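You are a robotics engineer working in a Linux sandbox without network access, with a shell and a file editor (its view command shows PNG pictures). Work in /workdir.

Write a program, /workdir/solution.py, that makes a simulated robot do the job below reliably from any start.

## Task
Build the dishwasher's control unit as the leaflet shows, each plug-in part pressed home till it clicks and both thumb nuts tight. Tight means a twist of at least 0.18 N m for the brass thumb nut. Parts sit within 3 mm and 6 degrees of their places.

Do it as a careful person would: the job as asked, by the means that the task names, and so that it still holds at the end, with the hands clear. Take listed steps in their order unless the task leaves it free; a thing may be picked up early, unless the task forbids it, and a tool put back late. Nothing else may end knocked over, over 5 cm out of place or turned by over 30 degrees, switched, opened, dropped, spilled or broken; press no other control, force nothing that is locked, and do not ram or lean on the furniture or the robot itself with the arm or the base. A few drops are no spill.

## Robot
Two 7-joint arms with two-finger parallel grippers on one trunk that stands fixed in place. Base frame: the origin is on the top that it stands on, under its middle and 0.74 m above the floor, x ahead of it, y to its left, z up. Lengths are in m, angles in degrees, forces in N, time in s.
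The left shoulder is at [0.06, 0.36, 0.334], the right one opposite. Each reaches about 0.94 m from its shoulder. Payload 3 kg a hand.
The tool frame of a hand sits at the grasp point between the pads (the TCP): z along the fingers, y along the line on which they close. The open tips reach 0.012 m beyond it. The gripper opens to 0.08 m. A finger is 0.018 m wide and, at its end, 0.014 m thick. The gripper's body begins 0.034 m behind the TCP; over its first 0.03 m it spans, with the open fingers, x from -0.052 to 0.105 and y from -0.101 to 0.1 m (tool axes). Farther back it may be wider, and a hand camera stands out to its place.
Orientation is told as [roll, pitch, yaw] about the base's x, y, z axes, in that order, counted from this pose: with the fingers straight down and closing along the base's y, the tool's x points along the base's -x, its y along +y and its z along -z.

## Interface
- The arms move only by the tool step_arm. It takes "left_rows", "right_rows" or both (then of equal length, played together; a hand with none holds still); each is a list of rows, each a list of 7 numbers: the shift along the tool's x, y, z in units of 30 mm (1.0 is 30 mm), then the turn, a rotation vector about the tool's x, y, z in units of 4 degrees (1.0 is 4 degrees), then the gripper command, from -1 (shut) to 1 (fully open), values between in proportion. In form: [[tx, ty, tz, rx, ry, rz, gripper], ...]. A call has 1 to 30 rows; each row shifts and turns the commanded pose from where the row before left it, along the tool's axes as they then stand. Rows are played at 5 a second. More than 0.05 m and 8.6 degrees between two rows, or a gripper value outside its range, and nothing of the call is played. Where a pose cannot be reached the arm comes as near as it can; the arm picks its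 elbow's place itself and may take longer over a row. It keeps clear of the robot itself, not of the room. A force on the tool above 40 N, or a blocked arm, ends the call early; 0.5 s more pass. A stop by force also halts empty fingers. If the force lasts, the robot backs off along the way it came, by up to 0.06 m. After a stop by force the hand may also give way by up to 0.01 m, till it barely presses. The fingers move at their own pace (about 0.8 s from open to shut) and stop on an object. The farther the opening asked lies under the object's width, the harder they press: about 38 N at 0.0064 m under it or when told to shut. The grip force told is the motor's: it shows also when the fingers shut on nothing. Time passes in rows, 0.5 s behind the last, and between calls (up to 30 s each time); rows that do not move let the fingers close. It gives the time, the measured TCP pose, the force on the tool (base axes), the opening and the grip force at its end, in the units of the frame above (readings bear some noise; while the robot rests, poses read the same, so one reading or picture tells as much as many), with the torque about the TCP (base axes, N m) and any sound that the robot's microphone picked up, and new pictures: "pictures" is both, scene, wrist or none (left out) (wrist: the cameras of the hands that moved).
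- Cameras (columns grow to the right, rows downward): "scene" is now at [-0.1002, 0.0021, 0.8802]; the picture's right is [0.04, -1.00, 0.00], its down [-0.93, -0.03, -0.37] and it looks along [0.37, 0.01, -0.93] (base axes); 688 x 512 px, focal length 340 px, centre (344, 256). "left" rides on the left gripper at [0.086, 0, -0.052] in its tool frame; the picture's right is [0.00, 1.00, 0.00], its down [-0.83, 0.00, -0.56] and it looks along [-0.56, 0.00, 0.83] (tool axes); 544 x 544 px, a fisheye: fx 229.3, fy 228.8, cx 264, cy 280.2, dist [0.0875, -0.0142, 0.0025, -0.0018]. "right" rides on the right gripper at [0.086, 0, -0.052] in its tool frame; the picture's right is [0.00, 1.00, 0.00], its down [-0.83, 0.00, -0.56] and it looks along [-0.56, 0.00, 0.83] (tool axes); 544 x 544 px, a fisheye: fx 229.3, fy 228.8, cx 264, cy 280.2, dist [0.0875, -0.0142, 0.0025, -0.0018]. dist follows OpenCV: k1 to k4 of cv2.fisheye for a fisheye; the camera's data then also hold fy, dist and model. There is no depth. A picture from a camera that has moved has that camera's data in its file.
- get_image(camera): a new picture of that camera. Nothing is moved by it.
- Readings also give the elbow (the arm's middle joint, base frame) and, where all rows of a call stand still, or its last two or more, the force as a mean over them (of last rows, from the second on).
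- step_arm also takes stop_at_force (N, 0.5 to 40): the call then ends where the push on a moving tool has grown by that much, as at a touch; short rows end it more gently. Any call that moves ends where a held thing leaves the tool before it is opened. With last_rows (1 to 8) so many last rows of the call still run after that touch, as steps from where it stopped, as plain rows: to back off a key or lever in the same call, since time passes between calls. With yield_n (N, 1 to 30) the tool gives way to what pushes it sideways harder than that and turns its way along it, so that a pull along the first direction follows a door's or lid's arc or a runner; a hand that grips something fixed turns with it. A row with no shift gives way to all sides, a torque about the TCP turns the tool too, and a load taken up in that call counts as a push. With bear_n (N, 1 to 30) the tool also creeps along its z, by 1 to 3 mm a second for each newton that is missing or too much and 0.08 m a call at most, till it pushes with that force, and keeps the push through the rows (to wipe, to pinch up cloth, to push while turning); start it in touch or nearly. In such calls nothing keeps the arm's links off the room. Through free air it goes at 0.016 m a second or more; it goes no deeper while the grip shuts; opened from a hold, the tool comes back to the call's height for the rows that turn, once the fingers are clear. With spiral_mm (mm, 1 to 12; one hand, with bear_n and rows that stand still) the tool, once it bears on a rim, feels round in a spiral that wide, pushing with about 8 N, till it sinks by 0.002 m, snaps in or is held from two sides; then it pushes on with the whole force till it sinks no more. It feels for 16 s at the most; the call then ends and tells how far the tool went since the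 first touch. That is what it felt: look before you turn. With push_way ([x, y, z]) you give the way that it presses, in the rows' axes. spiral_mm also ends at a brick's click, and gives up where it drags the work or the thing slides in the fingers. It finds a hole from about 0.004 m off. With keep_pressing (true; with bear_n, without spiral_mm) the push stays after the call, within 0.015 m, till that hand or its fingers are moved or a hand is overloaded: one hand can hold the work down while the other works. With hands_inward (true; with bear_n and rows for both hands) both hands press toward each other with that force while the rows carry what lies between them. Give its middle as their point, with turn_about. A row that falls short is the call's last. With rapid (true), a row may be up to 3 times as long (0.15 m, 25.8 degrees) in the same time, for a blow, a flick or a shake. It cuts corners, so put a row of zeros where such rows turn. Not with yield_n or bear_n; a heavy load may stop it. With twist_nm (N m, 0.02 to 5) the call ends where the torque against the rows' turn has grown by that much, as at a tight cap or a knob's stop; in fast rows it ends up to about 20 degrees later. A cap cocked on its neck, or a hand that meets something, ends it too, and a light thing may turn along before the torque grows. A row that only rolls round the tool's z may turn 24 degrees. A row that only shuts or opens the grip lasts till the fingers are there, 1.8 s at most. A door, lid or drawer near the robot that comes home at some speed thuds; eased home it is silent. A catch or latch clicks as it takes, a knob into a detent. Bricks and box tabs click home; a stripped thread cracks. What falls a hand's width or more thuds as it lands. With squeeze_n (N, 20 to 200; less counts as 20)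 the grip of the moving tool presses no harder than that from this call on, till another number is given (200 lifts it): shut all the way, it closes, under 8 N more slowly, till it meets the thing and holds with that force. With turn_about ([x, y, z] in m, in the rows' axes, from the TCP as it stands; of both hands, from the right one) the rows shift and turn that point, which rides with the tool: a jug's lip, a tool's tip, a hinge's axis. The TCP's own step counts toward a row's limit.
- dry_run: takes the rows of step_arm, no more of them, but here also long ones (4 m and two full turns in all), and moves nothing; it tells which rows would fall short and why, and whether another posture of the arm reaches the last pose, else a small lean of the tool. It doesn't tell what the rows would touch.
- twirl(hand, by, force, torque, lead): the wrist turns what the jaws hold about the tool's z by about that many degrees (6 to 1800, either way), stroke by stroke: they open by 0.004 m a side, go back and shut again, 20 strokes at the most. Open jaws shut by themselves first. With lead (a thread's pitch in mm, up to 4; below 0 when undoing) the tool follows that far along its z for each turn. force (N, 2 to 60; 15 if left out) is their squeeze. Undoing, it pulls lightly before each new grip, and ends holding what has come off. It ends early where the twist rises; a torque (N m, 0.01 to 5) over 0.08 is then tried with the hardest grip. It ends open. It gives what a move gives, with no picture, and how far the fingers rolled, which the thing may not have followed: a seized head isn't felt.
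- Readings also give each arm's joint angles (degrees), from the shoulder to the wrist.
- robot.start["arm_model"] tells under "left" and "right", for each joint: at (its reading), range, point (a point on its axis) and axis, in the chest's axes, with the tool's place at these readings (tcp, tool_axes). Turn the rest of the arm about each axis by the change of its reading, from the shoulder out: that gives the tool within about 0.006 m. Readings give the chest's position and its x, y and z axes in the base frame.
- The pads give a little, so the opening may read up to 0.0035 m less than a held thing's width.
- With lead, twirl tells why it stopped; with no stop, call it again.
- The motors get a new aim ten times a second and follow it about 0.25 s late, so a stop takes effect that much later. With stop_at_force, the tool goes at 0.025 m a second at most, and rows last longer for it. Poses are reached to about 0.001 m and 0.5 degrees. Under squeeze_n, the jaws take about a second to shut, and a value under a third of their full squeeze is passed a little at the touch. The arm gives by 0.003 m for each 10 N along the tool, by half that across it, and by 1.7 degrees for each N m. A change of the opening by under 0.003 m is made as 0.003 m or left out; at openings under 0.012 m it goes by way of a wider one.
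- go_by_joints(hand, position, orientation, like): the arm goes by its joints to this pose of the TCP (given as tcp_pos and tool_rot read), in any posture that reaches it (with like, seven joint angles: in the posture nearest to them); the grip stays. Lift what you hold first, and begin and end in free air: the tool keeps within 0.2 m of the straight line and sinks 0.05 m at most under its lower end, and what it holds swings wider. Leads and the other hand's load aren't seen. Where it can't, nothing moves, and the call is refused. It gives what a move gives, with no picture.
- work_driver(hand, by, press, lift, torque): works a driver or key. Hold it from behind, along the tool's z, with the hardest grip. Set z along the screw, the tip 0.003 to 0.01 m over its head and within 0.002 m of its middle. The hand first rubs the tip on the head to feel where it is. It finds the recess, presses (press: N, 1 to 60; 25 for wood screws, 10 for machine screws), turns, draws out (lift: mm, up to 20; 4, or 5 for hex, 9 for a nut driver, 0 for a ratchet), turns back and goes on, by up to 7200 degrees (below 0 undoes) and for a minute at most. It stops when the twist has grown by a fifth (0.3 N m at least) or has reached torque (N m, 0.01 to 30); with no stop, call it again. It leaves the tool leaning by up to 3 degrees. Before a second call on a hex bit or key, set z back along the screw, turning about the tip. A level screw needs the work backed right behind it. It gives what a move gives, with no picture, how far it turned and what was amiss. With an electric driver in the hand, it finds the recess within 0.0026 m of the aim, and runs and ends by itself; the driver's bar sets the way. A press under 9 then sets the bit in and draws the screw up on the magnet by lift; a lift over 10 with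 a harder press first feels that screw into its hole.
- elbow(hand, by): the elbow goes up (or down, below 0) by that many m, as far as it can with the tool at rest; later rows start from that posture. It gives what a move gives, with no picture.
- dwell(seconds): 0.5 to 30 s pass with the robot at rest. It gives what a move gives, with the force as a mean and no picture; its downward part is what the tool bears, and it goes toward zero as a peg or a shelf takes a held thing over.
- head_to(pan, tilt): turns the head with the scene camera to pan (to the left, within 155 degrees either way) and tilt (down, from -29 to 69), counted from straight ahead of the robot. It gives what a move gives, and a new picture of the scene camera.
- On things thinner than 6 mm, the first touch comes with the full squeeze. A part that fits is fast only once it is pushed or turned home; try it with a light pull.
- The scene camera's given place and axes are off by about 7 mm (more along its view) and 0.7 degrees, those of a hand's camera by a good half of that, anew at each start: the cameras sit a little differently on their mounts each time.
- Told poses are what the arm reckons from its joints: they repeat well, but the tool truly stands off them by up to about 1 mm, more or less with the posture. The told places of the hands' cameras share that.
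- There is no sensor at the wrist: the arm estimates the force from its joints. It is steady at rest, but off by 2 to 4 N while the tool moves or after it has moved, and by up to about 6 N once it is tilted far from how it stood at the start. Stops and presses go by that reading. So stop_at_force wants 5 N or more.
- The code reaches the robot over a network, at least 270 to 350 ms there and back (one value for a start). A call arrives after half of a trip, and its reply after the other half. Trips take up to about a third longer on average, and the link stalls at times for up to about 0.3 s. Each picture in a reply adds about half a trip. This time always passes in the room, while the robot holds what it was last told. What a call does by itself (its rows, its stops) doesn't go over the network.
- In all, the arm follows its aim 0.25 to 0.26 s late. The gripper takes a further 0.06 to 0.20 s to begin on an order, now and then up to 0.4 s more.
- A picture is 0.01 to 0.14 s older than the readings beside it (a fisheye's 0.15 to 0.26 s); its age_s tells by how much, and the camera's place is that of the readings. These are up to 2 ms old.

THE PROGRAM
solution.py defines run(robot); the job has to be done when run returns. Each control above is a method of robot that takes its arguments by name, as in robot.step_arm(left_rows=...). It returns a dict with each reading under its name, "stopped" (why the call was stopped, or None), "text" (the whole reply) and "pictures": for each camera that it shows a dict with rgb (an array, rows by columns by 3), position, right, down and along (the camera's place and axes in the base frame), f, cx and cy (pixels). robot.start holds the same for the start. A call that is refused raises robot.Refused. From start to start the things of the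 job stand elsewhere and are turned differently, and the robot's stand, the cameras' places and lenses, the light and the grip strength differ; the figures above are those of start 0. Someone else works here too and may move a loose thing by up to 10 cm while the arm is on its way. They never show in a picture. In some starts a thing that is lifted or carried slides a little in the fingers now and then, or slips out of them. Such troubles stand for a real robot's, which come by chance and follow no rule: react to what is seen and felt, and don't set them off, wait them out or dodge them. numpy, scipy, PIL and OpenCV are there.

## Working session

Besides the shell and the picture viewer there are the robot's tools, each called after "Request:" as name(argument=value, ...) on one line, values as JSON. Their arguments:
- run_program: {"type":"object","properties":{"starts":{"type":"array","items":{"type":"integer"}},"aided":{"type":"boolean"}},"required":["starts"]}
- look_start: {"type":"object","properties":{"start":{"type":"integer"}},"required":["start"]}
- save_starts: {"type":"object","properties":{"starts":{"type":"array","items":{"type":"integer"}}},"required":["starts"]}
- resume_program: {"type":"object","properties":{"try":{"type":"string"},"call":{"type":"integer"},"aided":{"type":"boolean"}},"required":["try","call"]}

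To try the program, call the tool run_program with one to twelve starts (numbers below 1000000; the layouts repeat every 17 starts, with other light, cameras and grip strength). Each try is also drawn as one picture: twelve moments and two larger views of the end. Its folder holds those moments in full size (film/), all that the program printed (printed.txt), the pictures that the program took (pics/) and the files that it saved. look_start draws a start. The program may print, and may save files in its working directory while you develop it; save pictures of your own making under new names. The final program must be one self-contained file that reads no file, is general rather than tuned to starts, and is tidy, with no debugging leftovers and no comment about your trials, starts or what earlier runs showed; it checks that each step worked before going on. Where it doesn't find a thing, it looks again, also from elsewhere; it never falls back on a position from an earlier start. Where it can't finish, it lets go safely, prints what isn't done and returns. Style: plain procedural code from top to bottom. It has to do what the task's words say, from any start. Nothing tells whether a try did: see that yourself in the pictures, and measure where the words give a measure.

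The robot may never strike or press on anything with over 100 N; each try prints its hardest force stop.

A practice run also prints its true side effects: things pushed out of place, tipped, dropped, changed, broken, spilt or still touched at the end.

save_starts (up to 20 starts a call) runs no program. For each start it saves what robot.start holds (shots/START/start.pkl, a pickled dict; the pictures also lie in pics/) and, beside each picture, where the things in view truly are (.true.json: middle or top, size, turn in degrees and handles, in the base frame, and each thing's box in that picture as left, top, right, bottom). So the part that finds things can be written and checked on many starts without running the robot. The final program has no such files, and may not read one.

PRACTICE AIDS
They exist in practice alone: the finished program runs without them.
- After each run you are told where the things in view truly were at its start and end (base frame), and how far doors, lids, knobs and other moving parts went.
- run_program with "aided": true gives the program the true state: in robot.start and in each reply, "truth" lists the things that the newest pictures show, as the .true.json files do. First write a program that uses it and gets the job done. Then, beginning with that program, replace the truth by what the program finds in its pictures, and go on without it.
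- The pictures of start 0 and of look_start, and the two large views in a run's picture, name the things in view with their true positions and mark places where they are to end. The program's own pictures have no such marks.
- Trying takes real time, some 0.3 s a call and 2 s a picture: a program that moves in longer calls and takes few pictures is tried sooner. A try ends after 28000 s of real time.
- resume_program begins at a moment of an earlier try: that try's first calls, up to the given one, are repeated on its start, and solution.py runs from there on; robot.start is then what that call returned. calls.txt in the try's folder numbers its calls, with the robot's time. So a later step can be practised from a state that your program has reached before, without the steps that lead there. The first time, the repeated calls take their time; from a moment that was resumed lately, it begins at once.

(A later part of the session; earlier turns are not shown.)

```bash
cd /workdir && cat src/70_planning.py; cat ex/devlog.py; cat ex/nut.py; cat ed.py build.sh lg.sh
```

```text
# ---------------------------------------------------------------- planning grasps

HOVER = 0.065
TILTS = [0, -12, 12, -24, 24, -33, -42, 38, 47, 55, 64]
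PAD = lattice(np.linspace(-8, 8, 9), [0], np.linspace(-5, 11, 9)) * MM


def is_upright(part):
    return part["R"][2, 2] > 0.7 or (KINDS[part["kind"]]["mark"] is None and part["R"][2, 2] < -0.7)


def grips(kind, rest, tipping, straight, spacing):
    """Ways to hold a part that rests as given, with the fingers closing along y, at heights spacing mm apart.

    The part is to be tipped about y by that angle before it is set down.
    Gives their costs and the tool's poses from the part's middle."""
    half = extent(kind, rest) / 2
    if tipping:
        ways = lattice(np.array([-35, -32, -29]) + 90 * (tipping < 0), np.arange(-18, 19, 1.5), np.arange(-6, 30))
    else:
        ways = lattice([0] if straight else TILTS, [0] if straight and KINDS[kind]["round"] else [0, -5, 5, -9, 9],
                       half[2] / MM + np.arange(-9, 12, spacing))
    p, R = np.c_[ways[:, 1], 0 * ways[:, 1], ways[:, 2]] * MM, tool(0, ways[:, 0])
    hand, tipped = hand_solids(2 * half[1]), turn(1, tipping)
    over_table = np.minimum(lowest(placed(hand, p, R)) + half[2],
                            lowest(placed(hand, p @ tipped.T, tipped @ R)) + (abs(tipped) @ half)[2])
    pads, face, astride = p[:, None] + PAD @ R.transpose(0, 2, 1), half.copy(), True
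    if KINDS[kind]["round"] and abs(rest[1, 2]) < 0.7:
        across = 0 if abs(rest[2, 2]) > 0.7 else 2
        face[across] = 0.005
        reach = pads[..., across] * (abs(pads) <= face + 1e-5).all(-1)
        astride = (reach.min(1) < -0.0015) & (reach.max(1) > 0.0015)
    touching = (abs(pads) <= face + 1e-5).all(-1)
    cover = touching.mean(1) / np.minimum(face[::2] / 0.009, 1).prod()
    middle = (pads * touching[..., None]).sum(1) / np.maximum(touching.sum(1), 1)[:, None]
    cost = 4 * np.maximum(0.8 - cover, 0) + 300 * np.maximum(0.003 - over_table, 0)
    cost += 20 * abs(p[:, 0]) if tipping else 80 * abs(p[:, 0]) + 80 * abs(middle[:, 0]) + abs(ways[:, 0]) / 16
    cost += 3 * (half[2] - p[:, 2])
    good = np.flatnonzero((cover > 0.25) & (over_table > 0.0012) & astride)
    good = good[clearance(placed(PALM, p[good], R[good]), placed(shape_of(kind), np.zeros(3), rest)) > 0.003]
    good = good[np.argsort(cost[good])[:8 if tipping else None]]
    return cost[good], p[good], R[good]


def askew(kind, rest):
    """By how many degrees the part's faces stand off the pads."""
    along = abs(rest[1])
    return np.degrees(np.arccos(min(1, max(along[2], norm(along[:2]) if KINDS[kind]["round"] else along.max()))))


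def crowding(shape, p, R, fixed, wanted):
    """The cost of the hand's standing at each pose, for how near it comes to things."""
    near = fixed[1:][distances(p[::len(p) // 50 + 1], fixed[1:]).min(0) < 0.2]
    gaps = np.concatenate([clearance(placed(shape, p[i:i + 500], R[i:i + 500]), near) for i in range(0, len(p), 500)])
    return 3 * np.maximum(1 - gaps / wanted, 0) ** 2 + 1000 * (gaps < 0)


def stretch(hand, p, R):
    """A rough cost of tool poses, for how near to the shoulder or how far from it the wrist would be."""
    distance = norm(p - WRIST[2] * R[..., 2] - SHOULDER[hand])
    return 25 * np.maximum(0.36 - distance, 0) + 15 * np.maximum(distance - 0.72, 0)


def is_barred(hand, p, R):
    return any(hand == h and norm(p - q) < 0.012 and norm(spin_of(R.T @ S)) < 14 for h, q, S in world["barred"])


def way_in(hand, p, R, shape, fixed, rise, upward=False):
    """How the tool gets straight down to a pose: the cost, and the posture to start from; or None."""
    best_low = None if is_barred(hand, p, R) else stance(hand, p, R, fixed)
    slants = [UP] if upward else [UP, -R[:, 2], UP - R[:, 0] * [1, 1, 0], UP + R[:, 0] * [1, 1, 0]]
    for extra, way in enumerate(slants if best_low else []):
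        line = p + np.linspace(0, rise, 9)[:, None] * way / max(way[2], 0.5)
        gaps = clearance(placed(shape, line, R), fixed[1:])
        if gaps.min() > 0 and gaps[-1] > 0.008:
            low, high = best_low, stance(hand, line[-1], R, fixed, best_low[0])
            if high is None:
                high = stance(hand, line[-1], R, fixed)
                low = high and stance(hand, p, R, fixed, high[0])
            if low:
                return (low[1] + high[1]) / 3 + 0.3 * extra, high[0]
    return None


def closings(part, rough):
    """The ways the fingers can close on a part: how it rests in the grip's frame, and that frame's yaws.

    Only a rough grip may be askew or on a jumper's loop."""
    if KINDS[part["kind"]]["round"] and abs(part["R"][2, 2]) > 0.97:
        return [(turn(0, 180 * (part["R"][2, 2] < 0)), np.arange(0, 360, 15))]
    level = 2 if KINDS[part["kind"]]["round"] else abs(part["R"][2]).argmin()
    yaws = heading(part["R"][:, level]) + np.arange(0, 360, 15 if rough and part["kind"] != "guard" else 90)
    ways = [(turn(2, -yaw) @ part["R"], np.array([yaw])) for yaw in yaws]
    return [way for way in ways if rough or KINDS[part["kind"]]["mark"] is not LOOP or abs(way[0][1, 2]) < 0.7]


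def endings(hand, p, R, cost, shape, fixed, rise):
    """The first few of these poses that the tool can be lowered to, as (cost, index, posture above it)."""
    order = np.argsort(cost + stretch(hand, p, R))[:40]
    ways = ((j, way_in(hand, p[j], R[j], shape, fixed, rise, True)) for j in order if cost[j] < 100)
    return list(itertools.islice(((cost[j] + way[0], j, way[1]) for j, way in ways if way), 10))


def transfers(part, tipping, goals, final, rough=False):
    """Plans for moving a part to one of the goals, the best first.

    goals(rest) gives rows of x, y, z, yaw and cost for the part as it rests in the grip's frame."""
    kind, plans, bound = part["kind"], [], 100
    for rest, yaws in closings(part, rough):
        width, ending = extent(kind, rest)[1], turn(1, tipping) @ rest
        width += 0.016 * abs(rest[1, 2]) * (KINDS[kind]["mark"] is LOOP)
        onto_side = rest[2, 2] < -0.7 and abs(ending[2, 0]) > 0.7
        if tipping and not (is_upright(dict(part, R=ending)) or onto_side):
            continue
        straight = final and (KINDS[kind]["round"] or kind == "guard")
        costs, offsets, tilts = grips(kind, rest, tipping, straight, 3.0 if rough else 1.5)
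        if not len(costs):
            continue
        costs = costs + askew(kind, rest) / 12
        targets = goals(ending)
        if not len(targets):
            continue
        grip, yaw = lattice(np.arange(len(costs)), np.arange(len(yaws))).T
        p, R = part["p"] + apply(turn(2, yaws[yaw]), offsets[grip]), turn(2, yaws[yaw]) @ tilts[grip]
        turned = turn(2, targets[:, 3]) @ turn(1, tipping)
        end_p, end_R = targets[:, :3] + np.einsum("tij,gj->gti", turned, offsets), turned @ tilts[:, None]
        gaps = np.minimum(width + np.array([0.016, 0.008]), FULL_OPENING)
        letting_go = hand_solids(width + (0.004 if final else 0.01))
        for hand in sorted(HANDS, key=lambda hand: stretch(hand, p, R).min()):
            if stretch(hand, p, R).min() > 3.5 + 2 * (not plans) or stretch(hand, end_p, end_R).min() > 6:
                continue
            fixed = surroundings(hand, skip=part)
            taking = np.array([crowding(hand_solids(gap), p, R, fixed, 0.008) for gap in gaps]) + [[0], [0.8]]
            guess, room, ends = costs[grip] + taking.min(0) + stretch(hand, p, R), None, {}
            if final:
                room = crowding(letting_go, end_p.reshape(-1, 3), end_R.reshape(-1, 3, 3), fixed, 0.004)
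                room = room.reshape(len(costs), -1) + targets[:, 4]
                guess += (room + stretch(hand, end_p, end_R)).min(1)[grip]
            tries = collections.Counter()
            for i in np.argsort(guess):
                if guess[i] > bound or tries.total() > 80:
                    break
                g, gap, attitude = grip[i], gaps[taking[:, i].argmin()], R[i].round(2).tobytes()
                if tries[attitude] == 2:
                    continue
                tries[attitude] += 1
                down = way_in(hand, p[i], R[i], hand_solids(gap), fixed, HOVER)
                if down and g not in ends:
                    cost = room[g] if final else crowding(letting_go, end_p[g], end_R[g], fixed, 0.02) + targets[:, 4]
                    ends[g] = endings(hand, end_p[g], end_R[g], cost, letting_go, fixed, rise_for(kind, final))
                for cost, j, q in ends[g] if down else []:
                    total = costs[g] + taking[:, i].min() + down[0] + cost + abs(q - down[1]).max() / 250
                    total += 0.3 * (hand != world["active"])
                    bound = min(bound, total - (0.3 if final else 0.6))
                    plans.append(dict(
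                        cost=total, hand=hand, width=width, gap=gap, final=final, rough=rough, grasp=(p[i], R[i]), before=down[1],
                        load=(kind, -tilts[g].T @ offsets[g], tilts[g].T @ rest), after=q,
                        goal=(targets[j, :3], turn(2, targets[j, 3]) @ ending)))
    return sorted(plans, key=lambda plan: plan["cost"])


def rise_for(kind, final):
    """How far above its goal a part is brought before it is lowered."""
    on_stud = final and kind in ("spacer", "guard", "thumb nut")
    return STUD_TOP + 0.022 - LEVELS.get(kind, BOARD_TOP) if on_stud else HOVER


def plan_fitting(part, seat):
    kind = part["kind"]
    p, _ = seat_pose(kind, seat)

    def goals(rest):
        yaws = np.arange(0, 360, 15) if KINDS[kind]["round"] else np.array([0, 180]) - heading(rest[:, 0])
        return np.array([[*p, world["board"][2] + yaw, 0] for yaw in yaws])

    return next(iter(transfers(part, 0, goals, True)), None) if is_upright(part) else None


def free_spots(part, seat):
    """Places between the things on the table with room for a part, each with its cost."""
    corners = on_board(lattice([-0.14, 0.14], [-0.085, 0.085], [0]))
    sheet = spread(world["leaflet"][None], lattice([0, 0.15], [-0.2, 0.2], [0]))[0]
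    known = np.r_[corners, sheet, list(SHOULDER.values()), [other["home"] for other in world["parts"] if "home" in other]]
    hull = cv2.convexHull(known[:, :2].astype(np.float32))
    spots = np.r_[[part["p"] * [1, 1, 0]], table_grid(WORK_AREA, 0.025, 0).reshape(-1, 3)]
    spots = spots[[cv2.pointPolygonTest(hull, (float(x), float(y)), True) > -0.01 for x, y, _ in spots]]
    room = distances(spots + 0.01 * UP, np.r_[STAND, furnishings(), part_solids(part)]).min(1)
    spots, room = spots[room > 0.038], room[room > 0.038]
    cost = 2 * norm(spots - part["p"]) + 2 * norm(spots - corners.mean(0)) + 25 * np.maximum(0.075 - room, 0)
    cost += 15 * np.maximum(0.16 - distances(spots + 0.05 * UP, STAND).min(1), 0)
    above_seat = seat_pose(part["kind"], seat)[0] + 0.08 * UP
    cost += np.min([stretch(hand, spots + 0.08 * UP, DOWNWARD) + stretch(hand, above_seat, DOWNWARD)
                    for hand in HANDS], 0)
    order = np.argsort(cost)[:150]
    return spots[order], cost[order] - cost.min(initial=99)


def table_goals(part, seat, whim=0):
    """The function that gives the goals on the table for a part, as transfers takes it.

    whim blurs their costs, so that other goals than the most obvious come up."""
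    spots, costs = free_spots(part, seat)
    i, yaw = lattice(np.arange(len(spots)), ALL_YAWS).T
    costs = costs[i] / (1 + whim) + whim * world["random"].random(len(i))

    def goals(rest):
        return np.c_[resting(part["kind"], rest, spots[i])[0], yaw, costs]

    return goals


def plan_staging(part, seat, depth, whim=0):
    """A plan that sets the part down where it can be fitted from, in at most depth such moves.

    Its entry "onward" is the cost of the moves that follow."""
    goals, found = table_goals(part, seat, whim), []
    for tippings in ([0],) if is_upright(part) else ([90, -90], [0])[:depth]:
        plans = sorted((plan for tipping in tippings for plan in transfers(part, tipping, goals, False)),
                       key=lambda plan: plan["cost"])
        tried = []
        for plan in plans:
            p, R = plan["goal"]
            if len(tried) == 5 + whim or any(norm(p - q) < 0.04 and norm(spin_of(R.T @ S)) < 40 for q, S in tried):
                continue
            tried.append((p, R))
            was, part["p"], part["R"] = (part["p"], part["R"]), p, R
            onward = plan_fitting(part, seat) if is_upright(part) else depth > 1 and plan_staging(part, seat, depth - 1)
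            part["p"], part["R"] = was
            if onward:
                found.append(dict(plan, onward=onward["cost"] + onward.get("onward", -2) + 2))
                if onward["cost"] < 3.5 or len(found) == 3:
                    break
        if found and min(plan["cost"] + plan["onward"] for plan in found) < 12:
            break
    return min(found, key=lambda plan: plan["cost"] + plan["onward"], default=None)


def plan_shifting(part, seat):
    """A plan that takes the part, gripped in any way, to another place with room round it."""
    def goals(rest):
        rows = everywhere(rest)
        return rows[norm(rows[:, :2] - part["p"][:2]) > 0.05]

    everywhere = table_goals(part, seat, 1)
    return next(iter(transfers(part, 0, goals, False, True)), None)


def plan_move(part, seat):
    """The next move for a part: to its seat if that goes well enough, else to a better place on the table."""
    direct = plan_fitting(part, seat)
    if direct and direct["cost"] < 4.5:
        return direct
    staged = plan_staging(part, seat, 2)
    if direct and not (staged and staged["onward"] < direct["cost"] - 2):
        return direct
    return staged or plan_staging(part, seat, 2, 4) or plan_staging(part, seat, 2, 10) or plan_shifting(part, seat)



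# ======== dev only
import pickle, os, json, time, glob, traceback
np.set_printoptions(precision=3, suppress=True, linewidth=200)
CFG = json.load(open('/workdir/cfg.json'))
DEV = dict(calls=0, shots={}, f=open('log.txt', 'w', buffering=1), g=open('swings.txt', 'w', buffering=1), t0=time.process_time())
def fmt(v, n): return ','.join('%.*f' % (n, x) for x in v)
def note(*a): print('   #', *[str(x).replace('np.float64', '') for x in a], file=DEV['f'])
PLAIN = ('stopped', 'text', 'time_s', 'truth', 'pictures', 'chest position', 'chest axes', 'head pan, tilt', 'taken')
def short(t): return t.split('(')[0] + 'touch' if 'changed by as much' in t else t
class Spy:
    def __init__(s, robot): s.r = robot; s.Refused = robot.Refused; s.start = robot.start
    def __getattr__(s, name):
        def call(**a):
            DEV['calls'] += 1
            h = a.get('hand') or a.get('camera') or ('left' if 'left_rows' in a else 'right')
            q0 = joints(h)
            def swung(ok, q1):
                if name == 'go_by_joints': print(json.dumps([DEV['calls'], h, ok, list(q0), a['like'], list(q1), list(joints(OTHER[h])), opening(h)]), file=DEV['g'])
            try: r = getattr(s.r, name)(**a)
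            except s.Refused as e:
                swung(0, q0); print(DEV['calls'], name, h, 'REFUSED', str(e)[:150], fmt(q0, 0), '->', fmt(a.get('like', []), 0), file=DEV['f']); raise
            swung(1, r.get(h + '_joint angles'))
            if name == 'get_image':
                rec = dict(shot=r['pictures'][h], hand=h, q={k: joints(k) for k in HANDS}, w=opening(h), tcp=tcp(h), load=world['load'][h], truth=r.get('truth'), board=world['board'], leaflet=world['leaflet'], mount=world['mount'], parts=[dict(p) for p in world['parts']], steps=list(world['steps']), call=DEV['calls'])
                os.makedirs('shots', exist_ok=True); fn = os.path.abspath('shots/%03d.pkl' % world['taken']); pickle.dump(rec, open(fn, 'wb')); DEV['shots'][world['taken']] = fn
                print(DEV['calls'], 'pic', world['taken'], h, file=DEV['f']); return r
            rows = a.get(h + '_rows'); opts = ' '.join('%s=%s' % (k[:6], v) for k, v in a.items() if k not in ('hand', 'position', 'orientation', 'like') and not k.endswith('rows'))
            extra = {k: v for k, v in r.items() if k not in PLAIN and not k.startswith(('left_', 'right_')) and 'joints allow' not in k and not k.startswith('stopped in')}
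            if 'time_s' in r:
                print(DEV['calls'], '%.0fs' % r['time_s'], name[:5], h[0], (len(rows), round(rows[-1][6], 2)) if rows else '', opts or '', 'p', fmt(np.array(r[h + '_tcp_pos']) * 1000, 1), 'r', fmt(r[h + '_tool_rot'], 1), 'F', fmt(r[h + '_force'], 0), 'T', fmt(r[h + '_wrist_torque'], 2), 'w %.1f' % (r[h + '_grip_width'] * 1000), 'STOP: %s' % short(r['stopped']) if r['stopped'] else '', extra or '', file=DEV['f'])
            else: print(DEV['calls'], name, r['text'][:200], file=DEV['f'])
            return r
        return call
def checkpoint():
    w = {k: v for k, v in world.items() if k not in ('robot', 'pictures', 'bare_board')}
    w['pictures'] = [p['number'] for p in world['pictures']]
    os.makedirs('cp', exist_ok=True); pickle.dump((w, DEV['shots'], DEV['calls']), open('cp/%04d.pkl' % DEV['calls'], 'wb'))
    note('checkpoint call', DEV['calls'], 'cpu %.0f' % (time.process_time() - DEV['t0']), world['steps'][:1])
def bare(shots):
    world['bare_board'] = []; world.setdefault('in_air', dict(world['aim']))
    for n in range(14, 24):
        r = pickle.load(open(shots[n], 'rb')); p = picture_from(r['shot'], r['hand'], r['q'], r['w']); p['number'] = n; world['bare_board'].append(p)
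    if 'at_first' not in world:
        w = pickle.load(open(sorted(glob.glob(os.path.dirname(shots[14]) + '/../cp/*.pkl'))[0], 'rb'))[0]; keep = world['parts']; world['parts'] = w['parts']; world['at_first'] = w['board'], part_solids(); world['parts'] = keep
def resume():
    if not CFG.get('resume') or world['told']['time_s'] < 1: return False
    w, DEV['shots'], DEV['calls'] = pickle.load(open('/workdir/runs/' + CFG['resume'], 'rb'))
    numbers = w.pop('pictures'); told = world['told']; world.update(w); world['told'].update({k: v for k, v in told.items() if k != 'pictures'})
    for n in numbers:
        r = pickle.load(open(DEV['shots'][n], 'rb')); p = picture_from(r['shot'], r['hand'], r['q'], r['w']); p['number'] = n; world['pictures'].append(p)
    bare(DEV['shots'])
    if 'only' in CFG: world['steps'] = [s for s in world['steps'] if s[0] in CFG['only']]
    return True
def enough():
    DEV['n'] = DEV.get('n', 0) + 1
    return DEV['n'] > CFG.get('count', 99)
_run = run
def run(robot):
    try: _run(Spy(robot))
    except Exception: traceback.print_exc(file=DEV['f']); print(traceback.format_exc()[-600:])
    print('t', world['told']['time_s'], 'cpu %.0f' % (time.process_time() - DEV['t0']))

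_put_in = put_in
def put_in(part, plan):
    "dev: drop the part over the board on purpose"
    key = (part['kind'], plan['seat'])
    if CFG.get('drop') and DEV.setdefault('dropped', []).count(key) < CFG['drop']:
        DEV['dropped'].append(key); h = plan['hand']; g = np.random.default_rng(DEV['calls'])
        if g.random() < .6: glide(h, tcp(h)[0] + np.r_[g.normal(size=2) * .02, .02])
        load = world['load'][h]; let_go(h, plan['width'] + .012); world['load'][h] = load; note('DROP'); glide(h, width=0)
    return _put_in(part, plan)

def nut_truth(hand):
    r = world['robot'].get_image(camera=hand); p = tcp(hand)[0]
    ts = r.get('truth') or []
    for t in ts['things'] if isinstance(ts, dict) else ts:
        if 'nut' in t['name'] and norm(np.array(t['centre'])[:2] - p[:2]) < .03: return t['centre'][2], t['yaw']
def screw_on(part, plan, p, R):
    hand = plan["hand"]
    lower(hand, p, R, STUD_TOP - LEVELS["thumb nut"])
    feel_in(hand, p, [0.011, 0.014])
    start, turns = tcp(hand)[0], 0.0
    world["load"][hand] = None
    force = (15, 30)[plan['seat'][0] > 0]
    note('NUT', force, nut_truth(hand))
    for by in (1080, 540, 180, 180, 180, 180, 180, 180):
        reply = command("twirl", hand=hand, by=by, lead=1.0, torque=TIGHT, force=force)
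        turns += reply.get("fingers rolled", 0) / 360
        note("twirl", round(turns, 2), nut_truth(hand), reply['text'][:0], reply['stopped'])
        world["aim"][hand] = tcp(hand)
        glide(hand, np.r_[start[:2], np.clip(start[2] - turns * PITCH, p[2], p[2] + 0.007)], R, plan["width"] + 0.012)
        if reply['stopped'] and turns > 4: break
    glide(hand, np.r_[start[:2], p[2]], R @ turn(2, -30))
    r = glide(hand, None, R @ turn(2, -15), twist_nm=0.3); note('free roll', r['stopped'], r[hand + '_wrist_torque'])
    glide(hand, None, R @ turn(2, -30)); r = glide(hand, width=0); note('gripped', r[hand + '_wrist_torque'], r[hand + '_grip_force'], nut_truth(hand))
    for k in range(16):
        r = command('step_arm', **{hand + '_rows': [[0, 0, 0, 0, 0, .25, -1]] * 3})
        note('roll', 3 * k + 3, 'yaw', r[hand + '_tool_rot'][2], 'Tz', r[hand + '_wrist_torque'][2], nut_truth(hand), r.get('heard'))
    world['aim'][hand] = tcp(hand)
    glide(hand, width=plan['width'] + .012); note('released', nut_truth(hand))
    rise(hand)
    return True
_fit = fit
def fit(kind, seat): return kind not in CFG['only'] or _fit(kind, seat)
def sub(f,a,b):
    f=[x for x in __import__('glob').glob('/workdir/src/'+f+'*')][0];s=open(f).read();assert s.count(a)==1,(f,s.count(a),a);open(f,'w').write(s.replace(a,b))
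def func(f,name,new):
    "replace a whole top-level function"
    import re;f=[x for x in __import__('glob').glob('/workdir/src/'+f+'*')][0];s=open(f).read()
    m=re.search(r'^def %s\(.*?(?=^\S|\Z)'%name,s,re.S|re.M);assert m,name
    open(f,'w').write(s[:m.start()]+(new.strip('\n')+'\n\n\n' if new.strip() else '')+s[m.end():])
#!/bin/bash
# ./build.sh [extra files]  -> solution.py
cd /workdir; cat src/*.py "$@" > solution.py; python3 -m py_compile solution.py
#!/bin/bash
# lg.sh run [width] -> notes, hard stops and sounds only
grep -E "#|STOP|heard|REFUSED|Error|File" runs/$1/log.txt | grep -vE "checkpoint|touch $|touch \{'stops|# (refit|down|board \[)" | sed -E "s/ r [-0-9.,]+ F/ F/; s/ T [-0-9.,]+//; s/push_w=\[[^]]*\]//; s/ +/ /g; s/'stops so far[^}]*//" | cut -c1-${2:-200}
```

```bash
cd /workdir && ls runs/018 runs/017 | head -30; for d in runs/018/*/; do echo $d; grep -E "twirl|NUT" $d/log.txt | cut -c1-260 | head -24; break; done
```

```text
runs/018/*/ls: cannot access 'runs/018': No such file or directory
ls: cannot access 'runs/017': No such file or directory
grep: runs/018/*//log.txt: No such file or directory
```

```bash
cd /workdir && ls runs | tail -12; grep -E "twirl|NUT|free roll|gripped|released" runs/018_start50/log.txt | cut -c1-330 | head -34
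```

```text
014_start35
014_start37
015_start37
016_start37
017_start21
017_start40
017_start50
017_start52
017_start53
018_start21
018_start50
018_start53
   # NUT 15 (0.08, 20.0)
176 470s twirl l  by=1080 lead=1.0 torque=0.28 force=15 p 315.8,-149.0,86.5 r -0.4,0.0,72.8 F 0,-1,-1 T 0.11,-0.10,0.00 w 39.3  {'fingers rolled': 960.0, 'strokes': 6}
   # twirl 2.67 (0.078, 145.0)  None
179 513s twirl l  by=540 lead=1.0 torque=0.28 force=15 p 315.4,-148.2,85.1 r 0.0,-0.1,136.4 F -1,-0,0 T 0.11,-0.21,-0.04 w 39.6  {'fingers rolled': 540.0, 'strokes': 4}
   # twirl 4.17 (0.076, -41.0)  None
182 531s twirl l  by=180 lead=1.0 torque=0.28 force=15 p 315.9,-148.4,83.9 r 0.0,-0.2,76.5 F 0,1,-1 T -0.12,-0.11,-0.05 w 38.4  {'fingers rolled': 180.0, 'strokes': 2}
   # twirl 4.67 (0.076, 149.0)  None
185 551s twirl l  by=180 lead=1.0 torque=0.28 force=15 p 316.1,-148.4,83.3 r 0.0,-0.1,76.6 F -1,-1,1 T 0.11,-0.14,-0.10 w 39.3  {'fingers rolled': 180.0, 'strokes': 2}
   # twirl 5.17 (0.075, -31.0)  None
188 571s twirl l  by=180 lead=1.0 torque=0.28 force=15 p 316.3,-148.2,82.6 r 0.3,0.2,76.8 F -1,-2,0 T 0.23,-0.29,-0.18 w 39.3  {'fingers rolled': 180.0, 'strokes': 2}
   # twirl 5.67 (0.075, 149.0)  None
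191 600s twirl l  by=180 lead=1.0 torque=0.28 force=15 p 316.4,-147.9,82.4 r -0.2,0.0,146.0 F 1,-0,-1 T 0.08,0.00,-0.07 w 39.9 STOP: the twist at the wrist rose to the torque asked for {'fingers rolled': 160.0, 'strokes': 3}
   # twirl 6.11 (0.074, 7.0)  the twist at the wrist rose to the torque asked for
   # free roll None [0.08, 0.04, -0.03]
   # gripped [-0.24, -0.08, -0.11] 28.6 (0.074, 7.0)
   # released (0.074, 3.0)
   # NUT 30 None
251 740s twirl r  by=1080 lead=1.0 torque=0.28 force=30 p 130.1,22.1,82.1 r -0.6,0.3,-14.1 F -1,0,-0 T -0.03,-0.01,-0.16 w 38.4  {'fingers rolled': 1080.0, 'strokes': 7}
   # twirl 3.0 None  None
254 790s twirl r  by=540 lead=1.0 torque=0.28 force=30 p 129.5,21.5,81.5 r 0.7,-0.5,127.4 F 1,-1,-0 T 0.15,0.00,-0.08 w 38.4  {'fingers rolled': 540.0, 'strokes': 5}
   # twirl 4.5 None  None
257 802s twirl r  by=180 lead=1.0 torque=0.28 force=30 p 128.8,21.9,82.0 r -0.2,0.2,-12.9 F 1,-1,-1 T 0.06,0.21,-0.10 w 38.4  {'fingers rolled': 180.0, 'strokes': 2}
   # twirl 5.0 None  None
260 831s twirl r  by=180 lead=1.0 torque=0.28 force=30 p 129.8,21.3,82.6 r 0.4,-0.1,129.1 F 0,-1,0 T 0.03,0.04,-0.26 w 38.1  {'fingers rolled': 180.0, 'strokes': 3}
   # twirl 5.5 None  None
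263 852s twirl r  by=180 lead=1.0 torque=0.28 force=30 p 130.3,22.2,81.0 r 0.1,0.1,21.8 F -1,-0,0 T -0.10,-0.02,0.03 w 38.4 STOP: the twist at the wrist rose to the torque asked for {'fingers rolled': 161.0, 'strokes': 3}
   # twirl 5.95 None  the twist at the wrist rose to the torque asked for
   # free roll None [0.03, -0.01, -0.02]
   # gripped [0.05, 0.13, 0.11] 28.6 None
   # released None
```

```bash
cd /workdir && grep -nE "STOP" runs/017_start50/log.txt | grep -vE "touch" | cut -c1-260 | tail -30
```

```text
167:129 289s go_by l   p 328.9,-244.0,115.5 r 1.2,0.0,146.2 F 1,-1,-0 T 0.00,0.04,-0.07 w 0.0 STOP: stopped (left hand): the held thing left the tool; the commanded pose is now the measured one {'stopped (left hand)': 'the held thing left the tool; the command
193:150 336s go_by r   p 497.7,-285.3,204.3 r -0.6,-6.9,163.8 F -1,-1,-0 T 0.16,0.01,0.01 w 0.0 STOP: stopped (right hand): the held thing left the tool; the commanded pose is now the measured one {'heard': 'thud', 'stopped (right hand)': 'the held thing left 
937:726 1781s go_by r   p 404.9,-272.3,90.8 r 0.1,-30.5,84.2 F -0,-2,-3 T 0.29,0.16,-0.18 w 0.0 STOP: stopped (right hand): the held thing left the tool; the commanded pose is now the measured one {'stopped (right hand)': 'the held thing left the tool; the com
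1253:963 2322s go_by r   p 474.2,-283.4,190.1 r 0.2,14.9,37.3 F 0,-1,0 T 0.32,0.03,-0.15 w 0.0 STOP: stopped (right hand): the held thing left the tool; the commanded pose is now the measured one {'heard': 'thud', 'stopped (right hand)': 'the held thing left t
1322:1015 2434s go_by l   p 306.4,-287.9,118.1 r 0.3,37.9,31.1 F -2,-1,-2 T -0.04,-0.19,-0.25 w 0.0 STOP: stopped (left hand): the held thing left the tool; the commanded pose is now the measured one {'stopped (left hand)': 'the held thing left the tool; the c
1522:1155 2777s step_ l (6, -1.0)  p 344.1,33.4,87.3 r 0.0,0.0,45.5 F -2,-0,2 T 0.00,-0.30,-0.22 w 7.8 STOP: stopped in row 6 (left hand): the held thing left the tool; the commanded pose is now the measured one 
1668:1266 3572s go_by l   p 318.9,-147.4,135.0 r 0.0,-0.2,-148.3 F -2,-1,-1 T 0.12,-0.45,-0.03 w 0.0 STOP: stopped (left hand): the held thing left the tool; the commanded pose is now the measured one {'stopped (left hand)': 'the held thing left the tool; the 
1715:1309 3654s step_ l (6, -1.0)  p 328.2,-145.6,131.4 r 0.1,-0.2,148.1 F -2,1,-0 T -0.04,-0.36,-0.18 w 0.0 STOP: stopped in row 5 (left hand): the held thing left the tool; the commanded pose is now the measured one 
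1763:1353 3741s go_by l   p 388.4,-152.3,126.1 r -0.1,0.4,-53.5 F -0,3,-2 T -0.17,-0.29,0.05 w 0.0 STOP: stopped (left hand): the held thing left the tool; the commanded pose is now the measured one {'stopped (left hand)': 'the held thing left the tool; the co
1866:1444 3919s go_by l   p 418.5,-174.5,96.1 r -0.5,-0.2,-165.0 F -1,-1,2 T 0.31,-0.29,-0.09 w 41.1 STOP: stopped (left hand): the force on the tool passed its limit at 82 N (the readings are from after the stop); the commanded pose is now the measured one {'
1868:1446 3922s go_by l   p 419.0,-174.1,96.0 r -0.4,-0.3,-165.0 F -4,-1,2 T 0.11,-0.43,-0.04 w 40.8 STOP: stopped (left hand): the force on the tool passed its limit at 108 N (the readings are from after the stop); the commanded pose is now the measured one {
1870:1448 3924s go_by l   p 418.2,-174.9,96.2 r -0.2,-0.2,-164.9 F -1,0,0 T 0.18,-0.27,-0.08 w 41.1 STOP: stopped (left hand): the force on the tool passed its limit at 113 N (the readings are from after the stop); the commanded pose is now the measured one {'
1872:1450 3927s go_by l   p 418.4,-175.0,96.0 r -0.6,-0.3,-164.8 F -3,-1,3 T 0.22,-0.24,-0.03 w 41.1 STOP: stopped (left hand): the force on the tool passed its limit at 172 N (the readings are from after the stop); the commanded pose is now the measured one {
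1876:1451 3929s go_by l   p 412.2,-176.8,95.5 r -1.1,-0.9,157.6 F -2,-0,2 T 0.25,-0.19,-0.11 w 41.1 STOP: stopped (left hand): the force on the tool passed its limit at 43 N (the readings are from after the stop); the commanded pose is now the measured one {'s
1888:1460 3941s go_by l   p 416.4,-169.5,92.1 r -0.4,-0.1,180.0 F -3,-2,0 T 0.21,-0.41,-0.04 w 41.1 STOP: stopped (left hand): the force on the tool passed its limit at 88 N (the readings are from after the stop); the commanded pose is now the measured one {'s
1890:1462 3944s go_by l   p 414.5,-170.8,92.8 r -0.3,-0.1,-180.0 F -3,-0,4 T 0.39,-0.21,-0.01 w 41.1 STOP: stopped (left hand): the force on the tool passed its limit at 62 N (the readings are from after the stop); the commanded pose is now the measured one {'
1892:1464 3946s go_by l   p 415.4,-169.7,92.8 r -0.4,-0.2,180.0 F -3,0,4 T 0.16,-0.31,-0.06 w 41.1 STOP: stopped (left hand): the force on the tool passed its limit at 84 N (the readings are from after the stop); the commanded pose is now the measured one {'st
1894:1466 3949s go_by l   p 414.8,-170.7,92.9 r -0.5,-0.3,180.0 F -2,-0,4 T 0.38,-0.27,0.03 w 41.4 STOP: stopped (left hand): the force on the tool passed its limit at 73 N (the readings are from after the stop); the commanded pose is now the measured one {'st
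2229:1777 4679s twirl r  by=540 lead=1.0 torque=0.28 p 396.1,-140.1,92.4 r 0.0,-0.5,-57.1 F 0,-2,0 T 0.24,0.22,-0.08 w 39.6 STOP: the twist at the wrist rose to the torque asked for {'stops so far': '9, the hardest at 172 N', 'fingers rolled': 280.0, 'strokes'
2238:1783 4842s twirl r  by=540 lead=1.0 torque=0.28 p 395.0,-140.3,88.8 r 0.0,0.1,13.0 F 1,-1,-0 T 0.01,0.14,-0.11 w 40.5 STOP: the twist at the wrist rose to the torque asked for {'stops so far': '9, the hardest at 172 N', 'fingers rolled': 391.0, 'strokes':
```

```bash
cd /workdir && sed -n 1500,1530p runs/017_start50/log.txt | cut -c1-200; echo ...; sed -n 1800,1868p runs/017_start50/log.txt | sed -E "s/ T [-0-9.,]+//" | cut -c1-170
```

```text
1140 2739s step_ r (2, -1.0) stop_a=7.0 p 132.1,25.0,140.9 r 0.1,-0.2,166.9 F 0,-2,-0 T 0.13,-0.07,-0.03 w 17.4  
1141 2746s step_ r (28, -1.0) stop_a=7.0 p 132.6,23.8,60.8 r 0.1,-0.1,166.9 F 0,-2,-2 T -0.07,0.04,0.04 w 17.4 STOP: stopped in row 28 touch 
   # first stop [ 0.659 -1.071  0.   ]
   # spiral [ 0.659 -1.071  0.   ]
   # spiral [ 0.659 -1.071  0.   ]
1142 2747s step_ r (1, -0.41)  p 132.2,24.9,61.0 r 0.1,-0.1,166.9 F 0,-1,-2 T 0.03,0.01,-0.13 w 23.4  
1143 2749s step_ r (4, -0.41)  p 131.9,24.2,154.7 r 0.1,-0.2,166.9 F 0,-2,-1 T 0.21,0.20,-0.36 w 23.4  
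1144 pic 176 right
   # board [-0.06   0.209 -0.   ]
   # checkpoint call 1144 cpu 611 [('guard', (0, 0))]
   # plan guard (0, 0) [0.344 0.033 0.014] [0. 0. 1.] ('left', True, False, (1.2))
1145 2753s go_by r   p 559.1,-272.5,433.3 r -0.1,-0.2,81.1 F 0,-1,-2 T -0.04,0.10,-0.21 w 23.4  
1146 2756s go_by r   p 332.0,-749.5,400.0 r -0.1,0.0,-0.2 F 0,-1,-2 T 0.16,0.20,-0.10 w 23.4  
1147 2758s go_by l   p 390.6,722.1,416.6 r -0.2,0.0,-7.2 F -2,-0,-1 T 0.03,-0.36,-0.04 w 27.9  
1148 2763s go_by l   p 418.4,2.2,432.7 r 0.1,0.0,-25.1 F -1,1,-1 T -0.04,-0.07,-0.05 w 27.9  
1149 2766s go_by l   p 344.0,33.2,87.8 r -0.1,0.1,45.6 F -1,-1,-0 T 0.15,-0.28,0.04 w 27.9  
1150 2767s step_ l (1, 0.68)  p 343.8,33.3,87.5 r 0.0,0.1,45.5 F -0,-1,-1 T 0.17,-0.28,0.04 w 66.9  
1151 pic 177 left
   # refit [-0.15 -0.3   0.  ] 2.32
1152 2770s step_ l (2, 0.68) stop_a=7.0 p 343.7,33.3,61.4 r 0.0,0.1,45.5 F -1,-0,-0 T 0.09,-0.31,0.04 w 66.9  
1153 2773s step_ l (13, 0.68) stop_a=7.0 p 344.3,33.1,22.2 r 0.0,0.2,45.5 F -2,-2,1 T 0.24,-0.38,-0.06 w 66.9  
1154 2775s step_ l (1, -1.0)  p 344.1,33.3,22.3 r 0.0,0.1,45.5 F -2,-1,1 T 0.24,-0.31,-0.05 w 51.9  
1155 2777s step_ l (6, -1.0)  p 344.1,33.4,87.3 r 0.0,0.0,45.5 F -2,-0,2 T 0.00,-0.30,-0.22 w 7.8 STOP: stopped in row 6 (left hand): the held thing left the tool; the commanded pose is now the measur
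   # lost [0.344 0.033 0.078]
1156 2778s step_ l (1, -1.0)  p 344.0,33.6,87.2 r 0.0,0.0,45.5 F -2,-0,1 T 0.01,-0.28,-0.15 w 0.0  
1157 2780s step_ l (1, 1.0)  p 343.9,32.4,87.3 r 0.0,0.0,45.6 F -2,0,1 T 0.03,-0.22,-0.14 w 79.8  
   # checkpoint call 1157 cpu 612 [('guard', (0, 0))]
1158 2784s go_by l   p 340.5,38.0,155.1 r 0.2,16.2,-55.1 F -2,-1,-2 T 0.09,-0.29,-0.21 w 79.8  
1159 pic 178 left
1160 2786s go_by l   p 337.6,33.0,154.5 r 0.1,16.1,0.3 F -2,-1,-0 T 0.03,-0.24,-0.19 w 79.8  
1161 pic 179 left
...
   # plan thumb nut (-127, 0) [ 0.303 -0.182  0.042] [-0.6 -0.8  0.3] ('left', False, 'rough', (6.2))
1387 3803s go_by r   p 497.8,-360.7,244.1 r 12.4,11.2,3.6 F -1,-2,-1 w 23.4  
1388 3806s go_by r   p 332.6,-748.5,399.4 r 0.0,0.0,0.2 F -0,-2,-1 w 23.4  
1389 3808s go_by l   p 653.6,304.3,512.0 r 13.3,13.7,-121.7 F -0,-1,-0 w 80.1  
1390 3812s go_by l   p 312.0,-202.2,115.6 r 0.0,-11.7,112.1 F -3,-0,-3 w 80.1  
1391 3813s step_ l (1, 0.02)  p 311.9,-202.3,115.4 r 0.0,-11.8,112.1 F -3,-0,-3 w 41.1  
1392 pic 241 left
1393 3816s step_ l (2, 0.02) stop_a=7.0 p 309.5,-197.4,89.2 r 0.0,-11.8,112.1 F -2,-0,-0 w 41.1  
1394 3818s step_ l (13, 0.02) stop_a=7.0 p 308.8,-195.9,79.2 r -0.1,-11.8,112.1 F -2,-1,1 w 41.1 STOP: stopped in row 5 touch 
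   # blocked [ 2.685 -5.693 29.152]
1395 3819s step_ l (2, 0.02)  p 311.9,-202.2,115.0 r 0.0,-12.3,112.1 F -2,-0,-1 w 41.1  
   # checkpoint call 1395 cpu 657 [('thumb nut', (-127, 0))]
1396 3823s go_by l   p 307.9,-178.1,154.1 r 0.0,16.4,-144.9 F -1,-2,-0 w 41.1  
1397 pic 242 left
1398 3826s go_by l   p 298.9,-177.6,154.3 r 0.0,16.2,-44.8 F -3,-1,-1 w 41.1  
1399 pic 243 left
1400 3830s go_by l   p 300.3,-186.3,153.8 r 0.1,16.2,55.2 F -3,0,1 w 41.1  
1401 pic 244 left
1402 3834s go_by l   p 250.2,-69.3,184.0 r -0.1,29.4,-14.7 F -2,-2,1 w 41.1  
1403 pic 245 left
1404 3838s go_by l   p 225.7,-53.0,119.3 r 0.0,6.2,-100.4 F -1,-2,0 w 41.1  
1405 pic 246 left
1406 3840s go_by l   p 219.1,-53.8,118.3 r -0.1,6.1,-59.8 F -1,-2,-1 w 41.1  
1407 pic 247 left
1408 3843s go_by l   p 215.9,-64.0,119.0 r -0.1,6.5,10.0 F -1,-0,0 w 41.1  
1409 pic 248 left
1410 3845s go_by l   p 305.3,-148.6,309.5 r -16.6,3.4,2.8 F -3,-2,-0 w 41.1  
1411 3847s go_by l   p 262.4,-62.3,121.6 r -0.4,32.5,-0.4 F -2,-1,1 w 41.1  
1412 pic 249 left
1413 3850s go_by l   p 546.3,301.5,691.4 r -1.9,-38.5,-7.1 F -1,-1,0 w 41.1  
1414 3854s go_by l   p 332.1,749.4,399.8 r 0.0,-0.2,-0.1 F -2,-1,-1 w 41.1  
1415 3856s go_by r   p 488.8,-352.2,280.1 r 9.7,11.1,10.1 F 0,-1,-1 w 23.4  
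1416 3859s go_by r   p 250.8,-54.8,183.8 r 0.0,29.5,15.0 F 0,-2,-1 w 23.4  
1417 pic 250 right
1418 3862s go_by r   p 221.6,-52.0,118.4 r -0.1,16.0,100.3 F 1,-1,0 w 23.4  
1419 pic 251 right
1420 3864s go_by r   p 221.7,-70.7,119.2 r 0.1,6.0,74.9 F -0,-1,-1 w 23.4  
1421 pic 252 right
1422 3867s go_by r   p 233.4,-64.7,118.9 r -0.1,16.2,-10.4 F -2,-2,-1 w 23.4  
1423 pic 253 right
1424 3870s go_by r   p 247.3,-62.0,117.9 r -1.2,24.2,-5.5 F -1,-1,0 w 23.4  
1425 3871s go_by r   p 262.2,-62.4,122.1 r 0.2,32.5,0.3 F -2,-1,-0 w 23.4  
1426 pic 254 right
   # stray thumb nut [ 0.302 -0.182  0.043] [ 0.6   0.75 -0.28] 3.13 0.61 [245, 246, 247, 248, 249, 250, 251, 252, 253, 254]
   # plan thumb nut (-127, 0) [ 0.302 -0.182  0.043] [ 0.6  0.7 -0.3] ('left', False, 'rough', (6.6))
1427 3885s go_by r   p 498.3,-361.5,244.1 r 12.5,11.0,3.8 F 1,-1,-2 w 23.4  
1428 3888s go_by r   p 333.1,-748.9,400.4 r 0.2,-0.1,0.2 F -1,-2,-1 w 23.4  
1429 3891s go_by l   p 651.7,306.2,515.5 r 13.3,-13.5,-35.4 F -2,-0,-1 w 41.1  
1430 3895s go_by l   p 311.0,-202.7,115.7 r 0.0,12.0,-68.7 F -1,-0,1 w 41.1  
1431 3896s step_ l (1, 0.02)  p 311.0,-202.6,115.6 r 0.0,12.0,-68.7 F -1,-0,1 w 41.1  
1432 pic 255 left
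1433 3898s step_ l (2, 0.02) stop_a=7.0 p 308.7,-197.4,89.7 r 0.0,11.9,-68.7 F -2,-2,1 w 41.1  
1434 3900s step_ l (13, 0.02) stop_a=7.0 p 308.2,-195.4,78.8 r 0.1,12.0,-68.7 F -2,-1,0 w 41.1 STOP: stopped in row 5 touch 
   # blocked [ 2.632 -5.469 27.901]
1435 3902s step_ l (2, 0.02)  p 310.0,-203.2,116.2 r 0.0,11.9,-69.3 F -3,-1,1 w 41.1  
   # checkpoint call 1435 cpu 670 [('thumb nut', (-127, 0))]
1436 3904s go_by l   p 303.6,-175.6,154.2 r 0.0,16.1,-99.9 F -1,-1,0 w 41.1  
1437 pic 256 left
1438 3906s go_by l   p 298.7,-177.7,154.1 r 0.0,16.4,-44.9 F -1,-0,0 w 41.1  
1439 pic 257 left
1440 3910s go_by l   p 299.2,-186.0,154.2 r 0.2,16.2,55.3 F -2,-0,2 w 41.1  
1441 pic 258 left
   # found thumb nut [ 0.419 -0.174  0.006] [0. 0. 1.] 0.91
   # plan thumb nut (-127, 0) [ 0.419 -0.174  0.006] [0. 0. 1.] ('left', True, False, (0.5))
1442 3917s go_by l   p 410.4,-180.5,92.8 r -0.7,-0.2,-164.3 F -26,2,27 w 42.3  
1443 3918s go_by l   p 418.8,-174.3,129.9 r 0.0,0.0,-165.2 F -2,-0,1 w 41.1  
1444 3919s go_by l   p 418.5,-174.5,96.1 r -0.5,-0.2,-165.0 F -1,-1,2 w 41.1 STOP: stopped (left hand): the force on the tool passed its limit at 82 N (the readings are f
1445 3920s go_by l   p 418.8,-174.1,130.8 r 0.2,-0.1,-165.0 F -1,-1,0 w 41.1  {'stops so far': '1, the hardest at 82 N'}
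1446 3922s go_by l   p 419.0,-174.1,96.0 r -0.4,-0.3,-165.0 F -4,-1,2 w 40.8 STOP: stopped (left hand): the force on the tool passed its limit at 108 N (the readings are 
```

```bash
cd /workdir && grep -n "wrong width" runs/017_*/log.txt runs/014_*/log.txt | head; n=$(grep -n "wrong width" runs/017_start40/log.txt | head -1 | cut -d: -f1); sed -n "$((n-8)),$((n+8))p" runs/017_start40/log.txt | sed -E "s/ T [-0-9.,]+//" | cut -c1-170
```

```text
sed: invalid option -- '8'
Usage: sed [OPTION]... {script-only-if-no-other-script} [input-file]...

  -n, --quiet, --silent
                 suppress automatic printing of pattern space
      --debug
                 annotate program execution
  -e script, --expression=script
                 add the script to the commands to be executed
  -f script-file, --file=script-file
                 add the contents of script-file to the commands to be executed
  --follow-symlinks
                 follow symlinks when processing in place
  -i[SUFFIX], --in-place[=SUFFIX]
                 edit files in place (makes backup if SUFFIX supplied)
  -l N, --line-length=N
                 specify the desired line-wrap length for the 'l' command
  --posix
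                 disable all GNU extensions.
  -E, -r, --regexp-extended
                 use extended regular expressions in the script
                 (for portability use POSIX -E).
  -s, --separate
                 consider files as separate rather than as a single,
                 continuous long stream.
      --sandbox
                 operate in sandbox mode (disable e/r/w commands).
  -u, --unbuffered
                 load minimal amounts of data from the input files and flush
                 the output buffers more often
  -z, --null-data
                 separate lines by NUL characters
      --help     display this help and exit
      --version  output version information and exit

If no -e, --expression, -f, or --file option is given, then the first
non-option argument is taken as the sed script to interpret.  All
remaining arguments are names of input files; if no input files are
specified, then the standard input is read.

GNU sed home page: <https://www.gnu.org/software/sed/>.
General help using GNU software: <https://www.gnu.org/gethelp/>.
```

```bash
cd /workdir && python3 - <<'E'
import re,glob
# how often does a lone gripper order leave the opening off what was asked?
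for f in sorted(glob.glob('runs/01[04789]_*/log.txt')):
    prev=None;bad=[];n=0
    for l in open(f):
        m=re.match(r'(\d+) (\d+)s step_ (\w) \((\d+), ([-0-9.]+)\)(.*) w ([-0-9.]+)',l)
        if not m: continue
        if m.group(4)=='1':
            n+=1
            ask=(float(m.group(5))+1)*40; w=float(m.group(7))
            if ask>0 and abs(ask-w)>3: bad.append((m.group(1),round(ask,1),w))
    print(f,n,bad[:6])
E
```

```text
runs/010_start18/log.txt 10 []
runs/010_start20/log.txt 19 []
runs/010_start24/log.txt 14 []
runs/010_start26/log.txt 154 []
runs/010_start29/log.txt 138 []
runs/014_start19/log.txt 216 []
runs/014_start23/log.txt 150 []
runs/014_start33/log.txt 154 []
runs/014_start35/log.txt 126 []
runs/014_start37/log.txt 136 []
runs/017_start21/log.txt 127 []
runs/017_start40/log.txt 124 [('80', 6.0, 26.0)]
runs/017_start50/log.txt 216 []
runs/017_start52/log.txt 145 []
runs/017_start53/log.txt 142 []
runs/018_start21/log.txt 31 []
runs/018_start50/log.txt 33 []
runs/018_start53/log.txt 33 []
```

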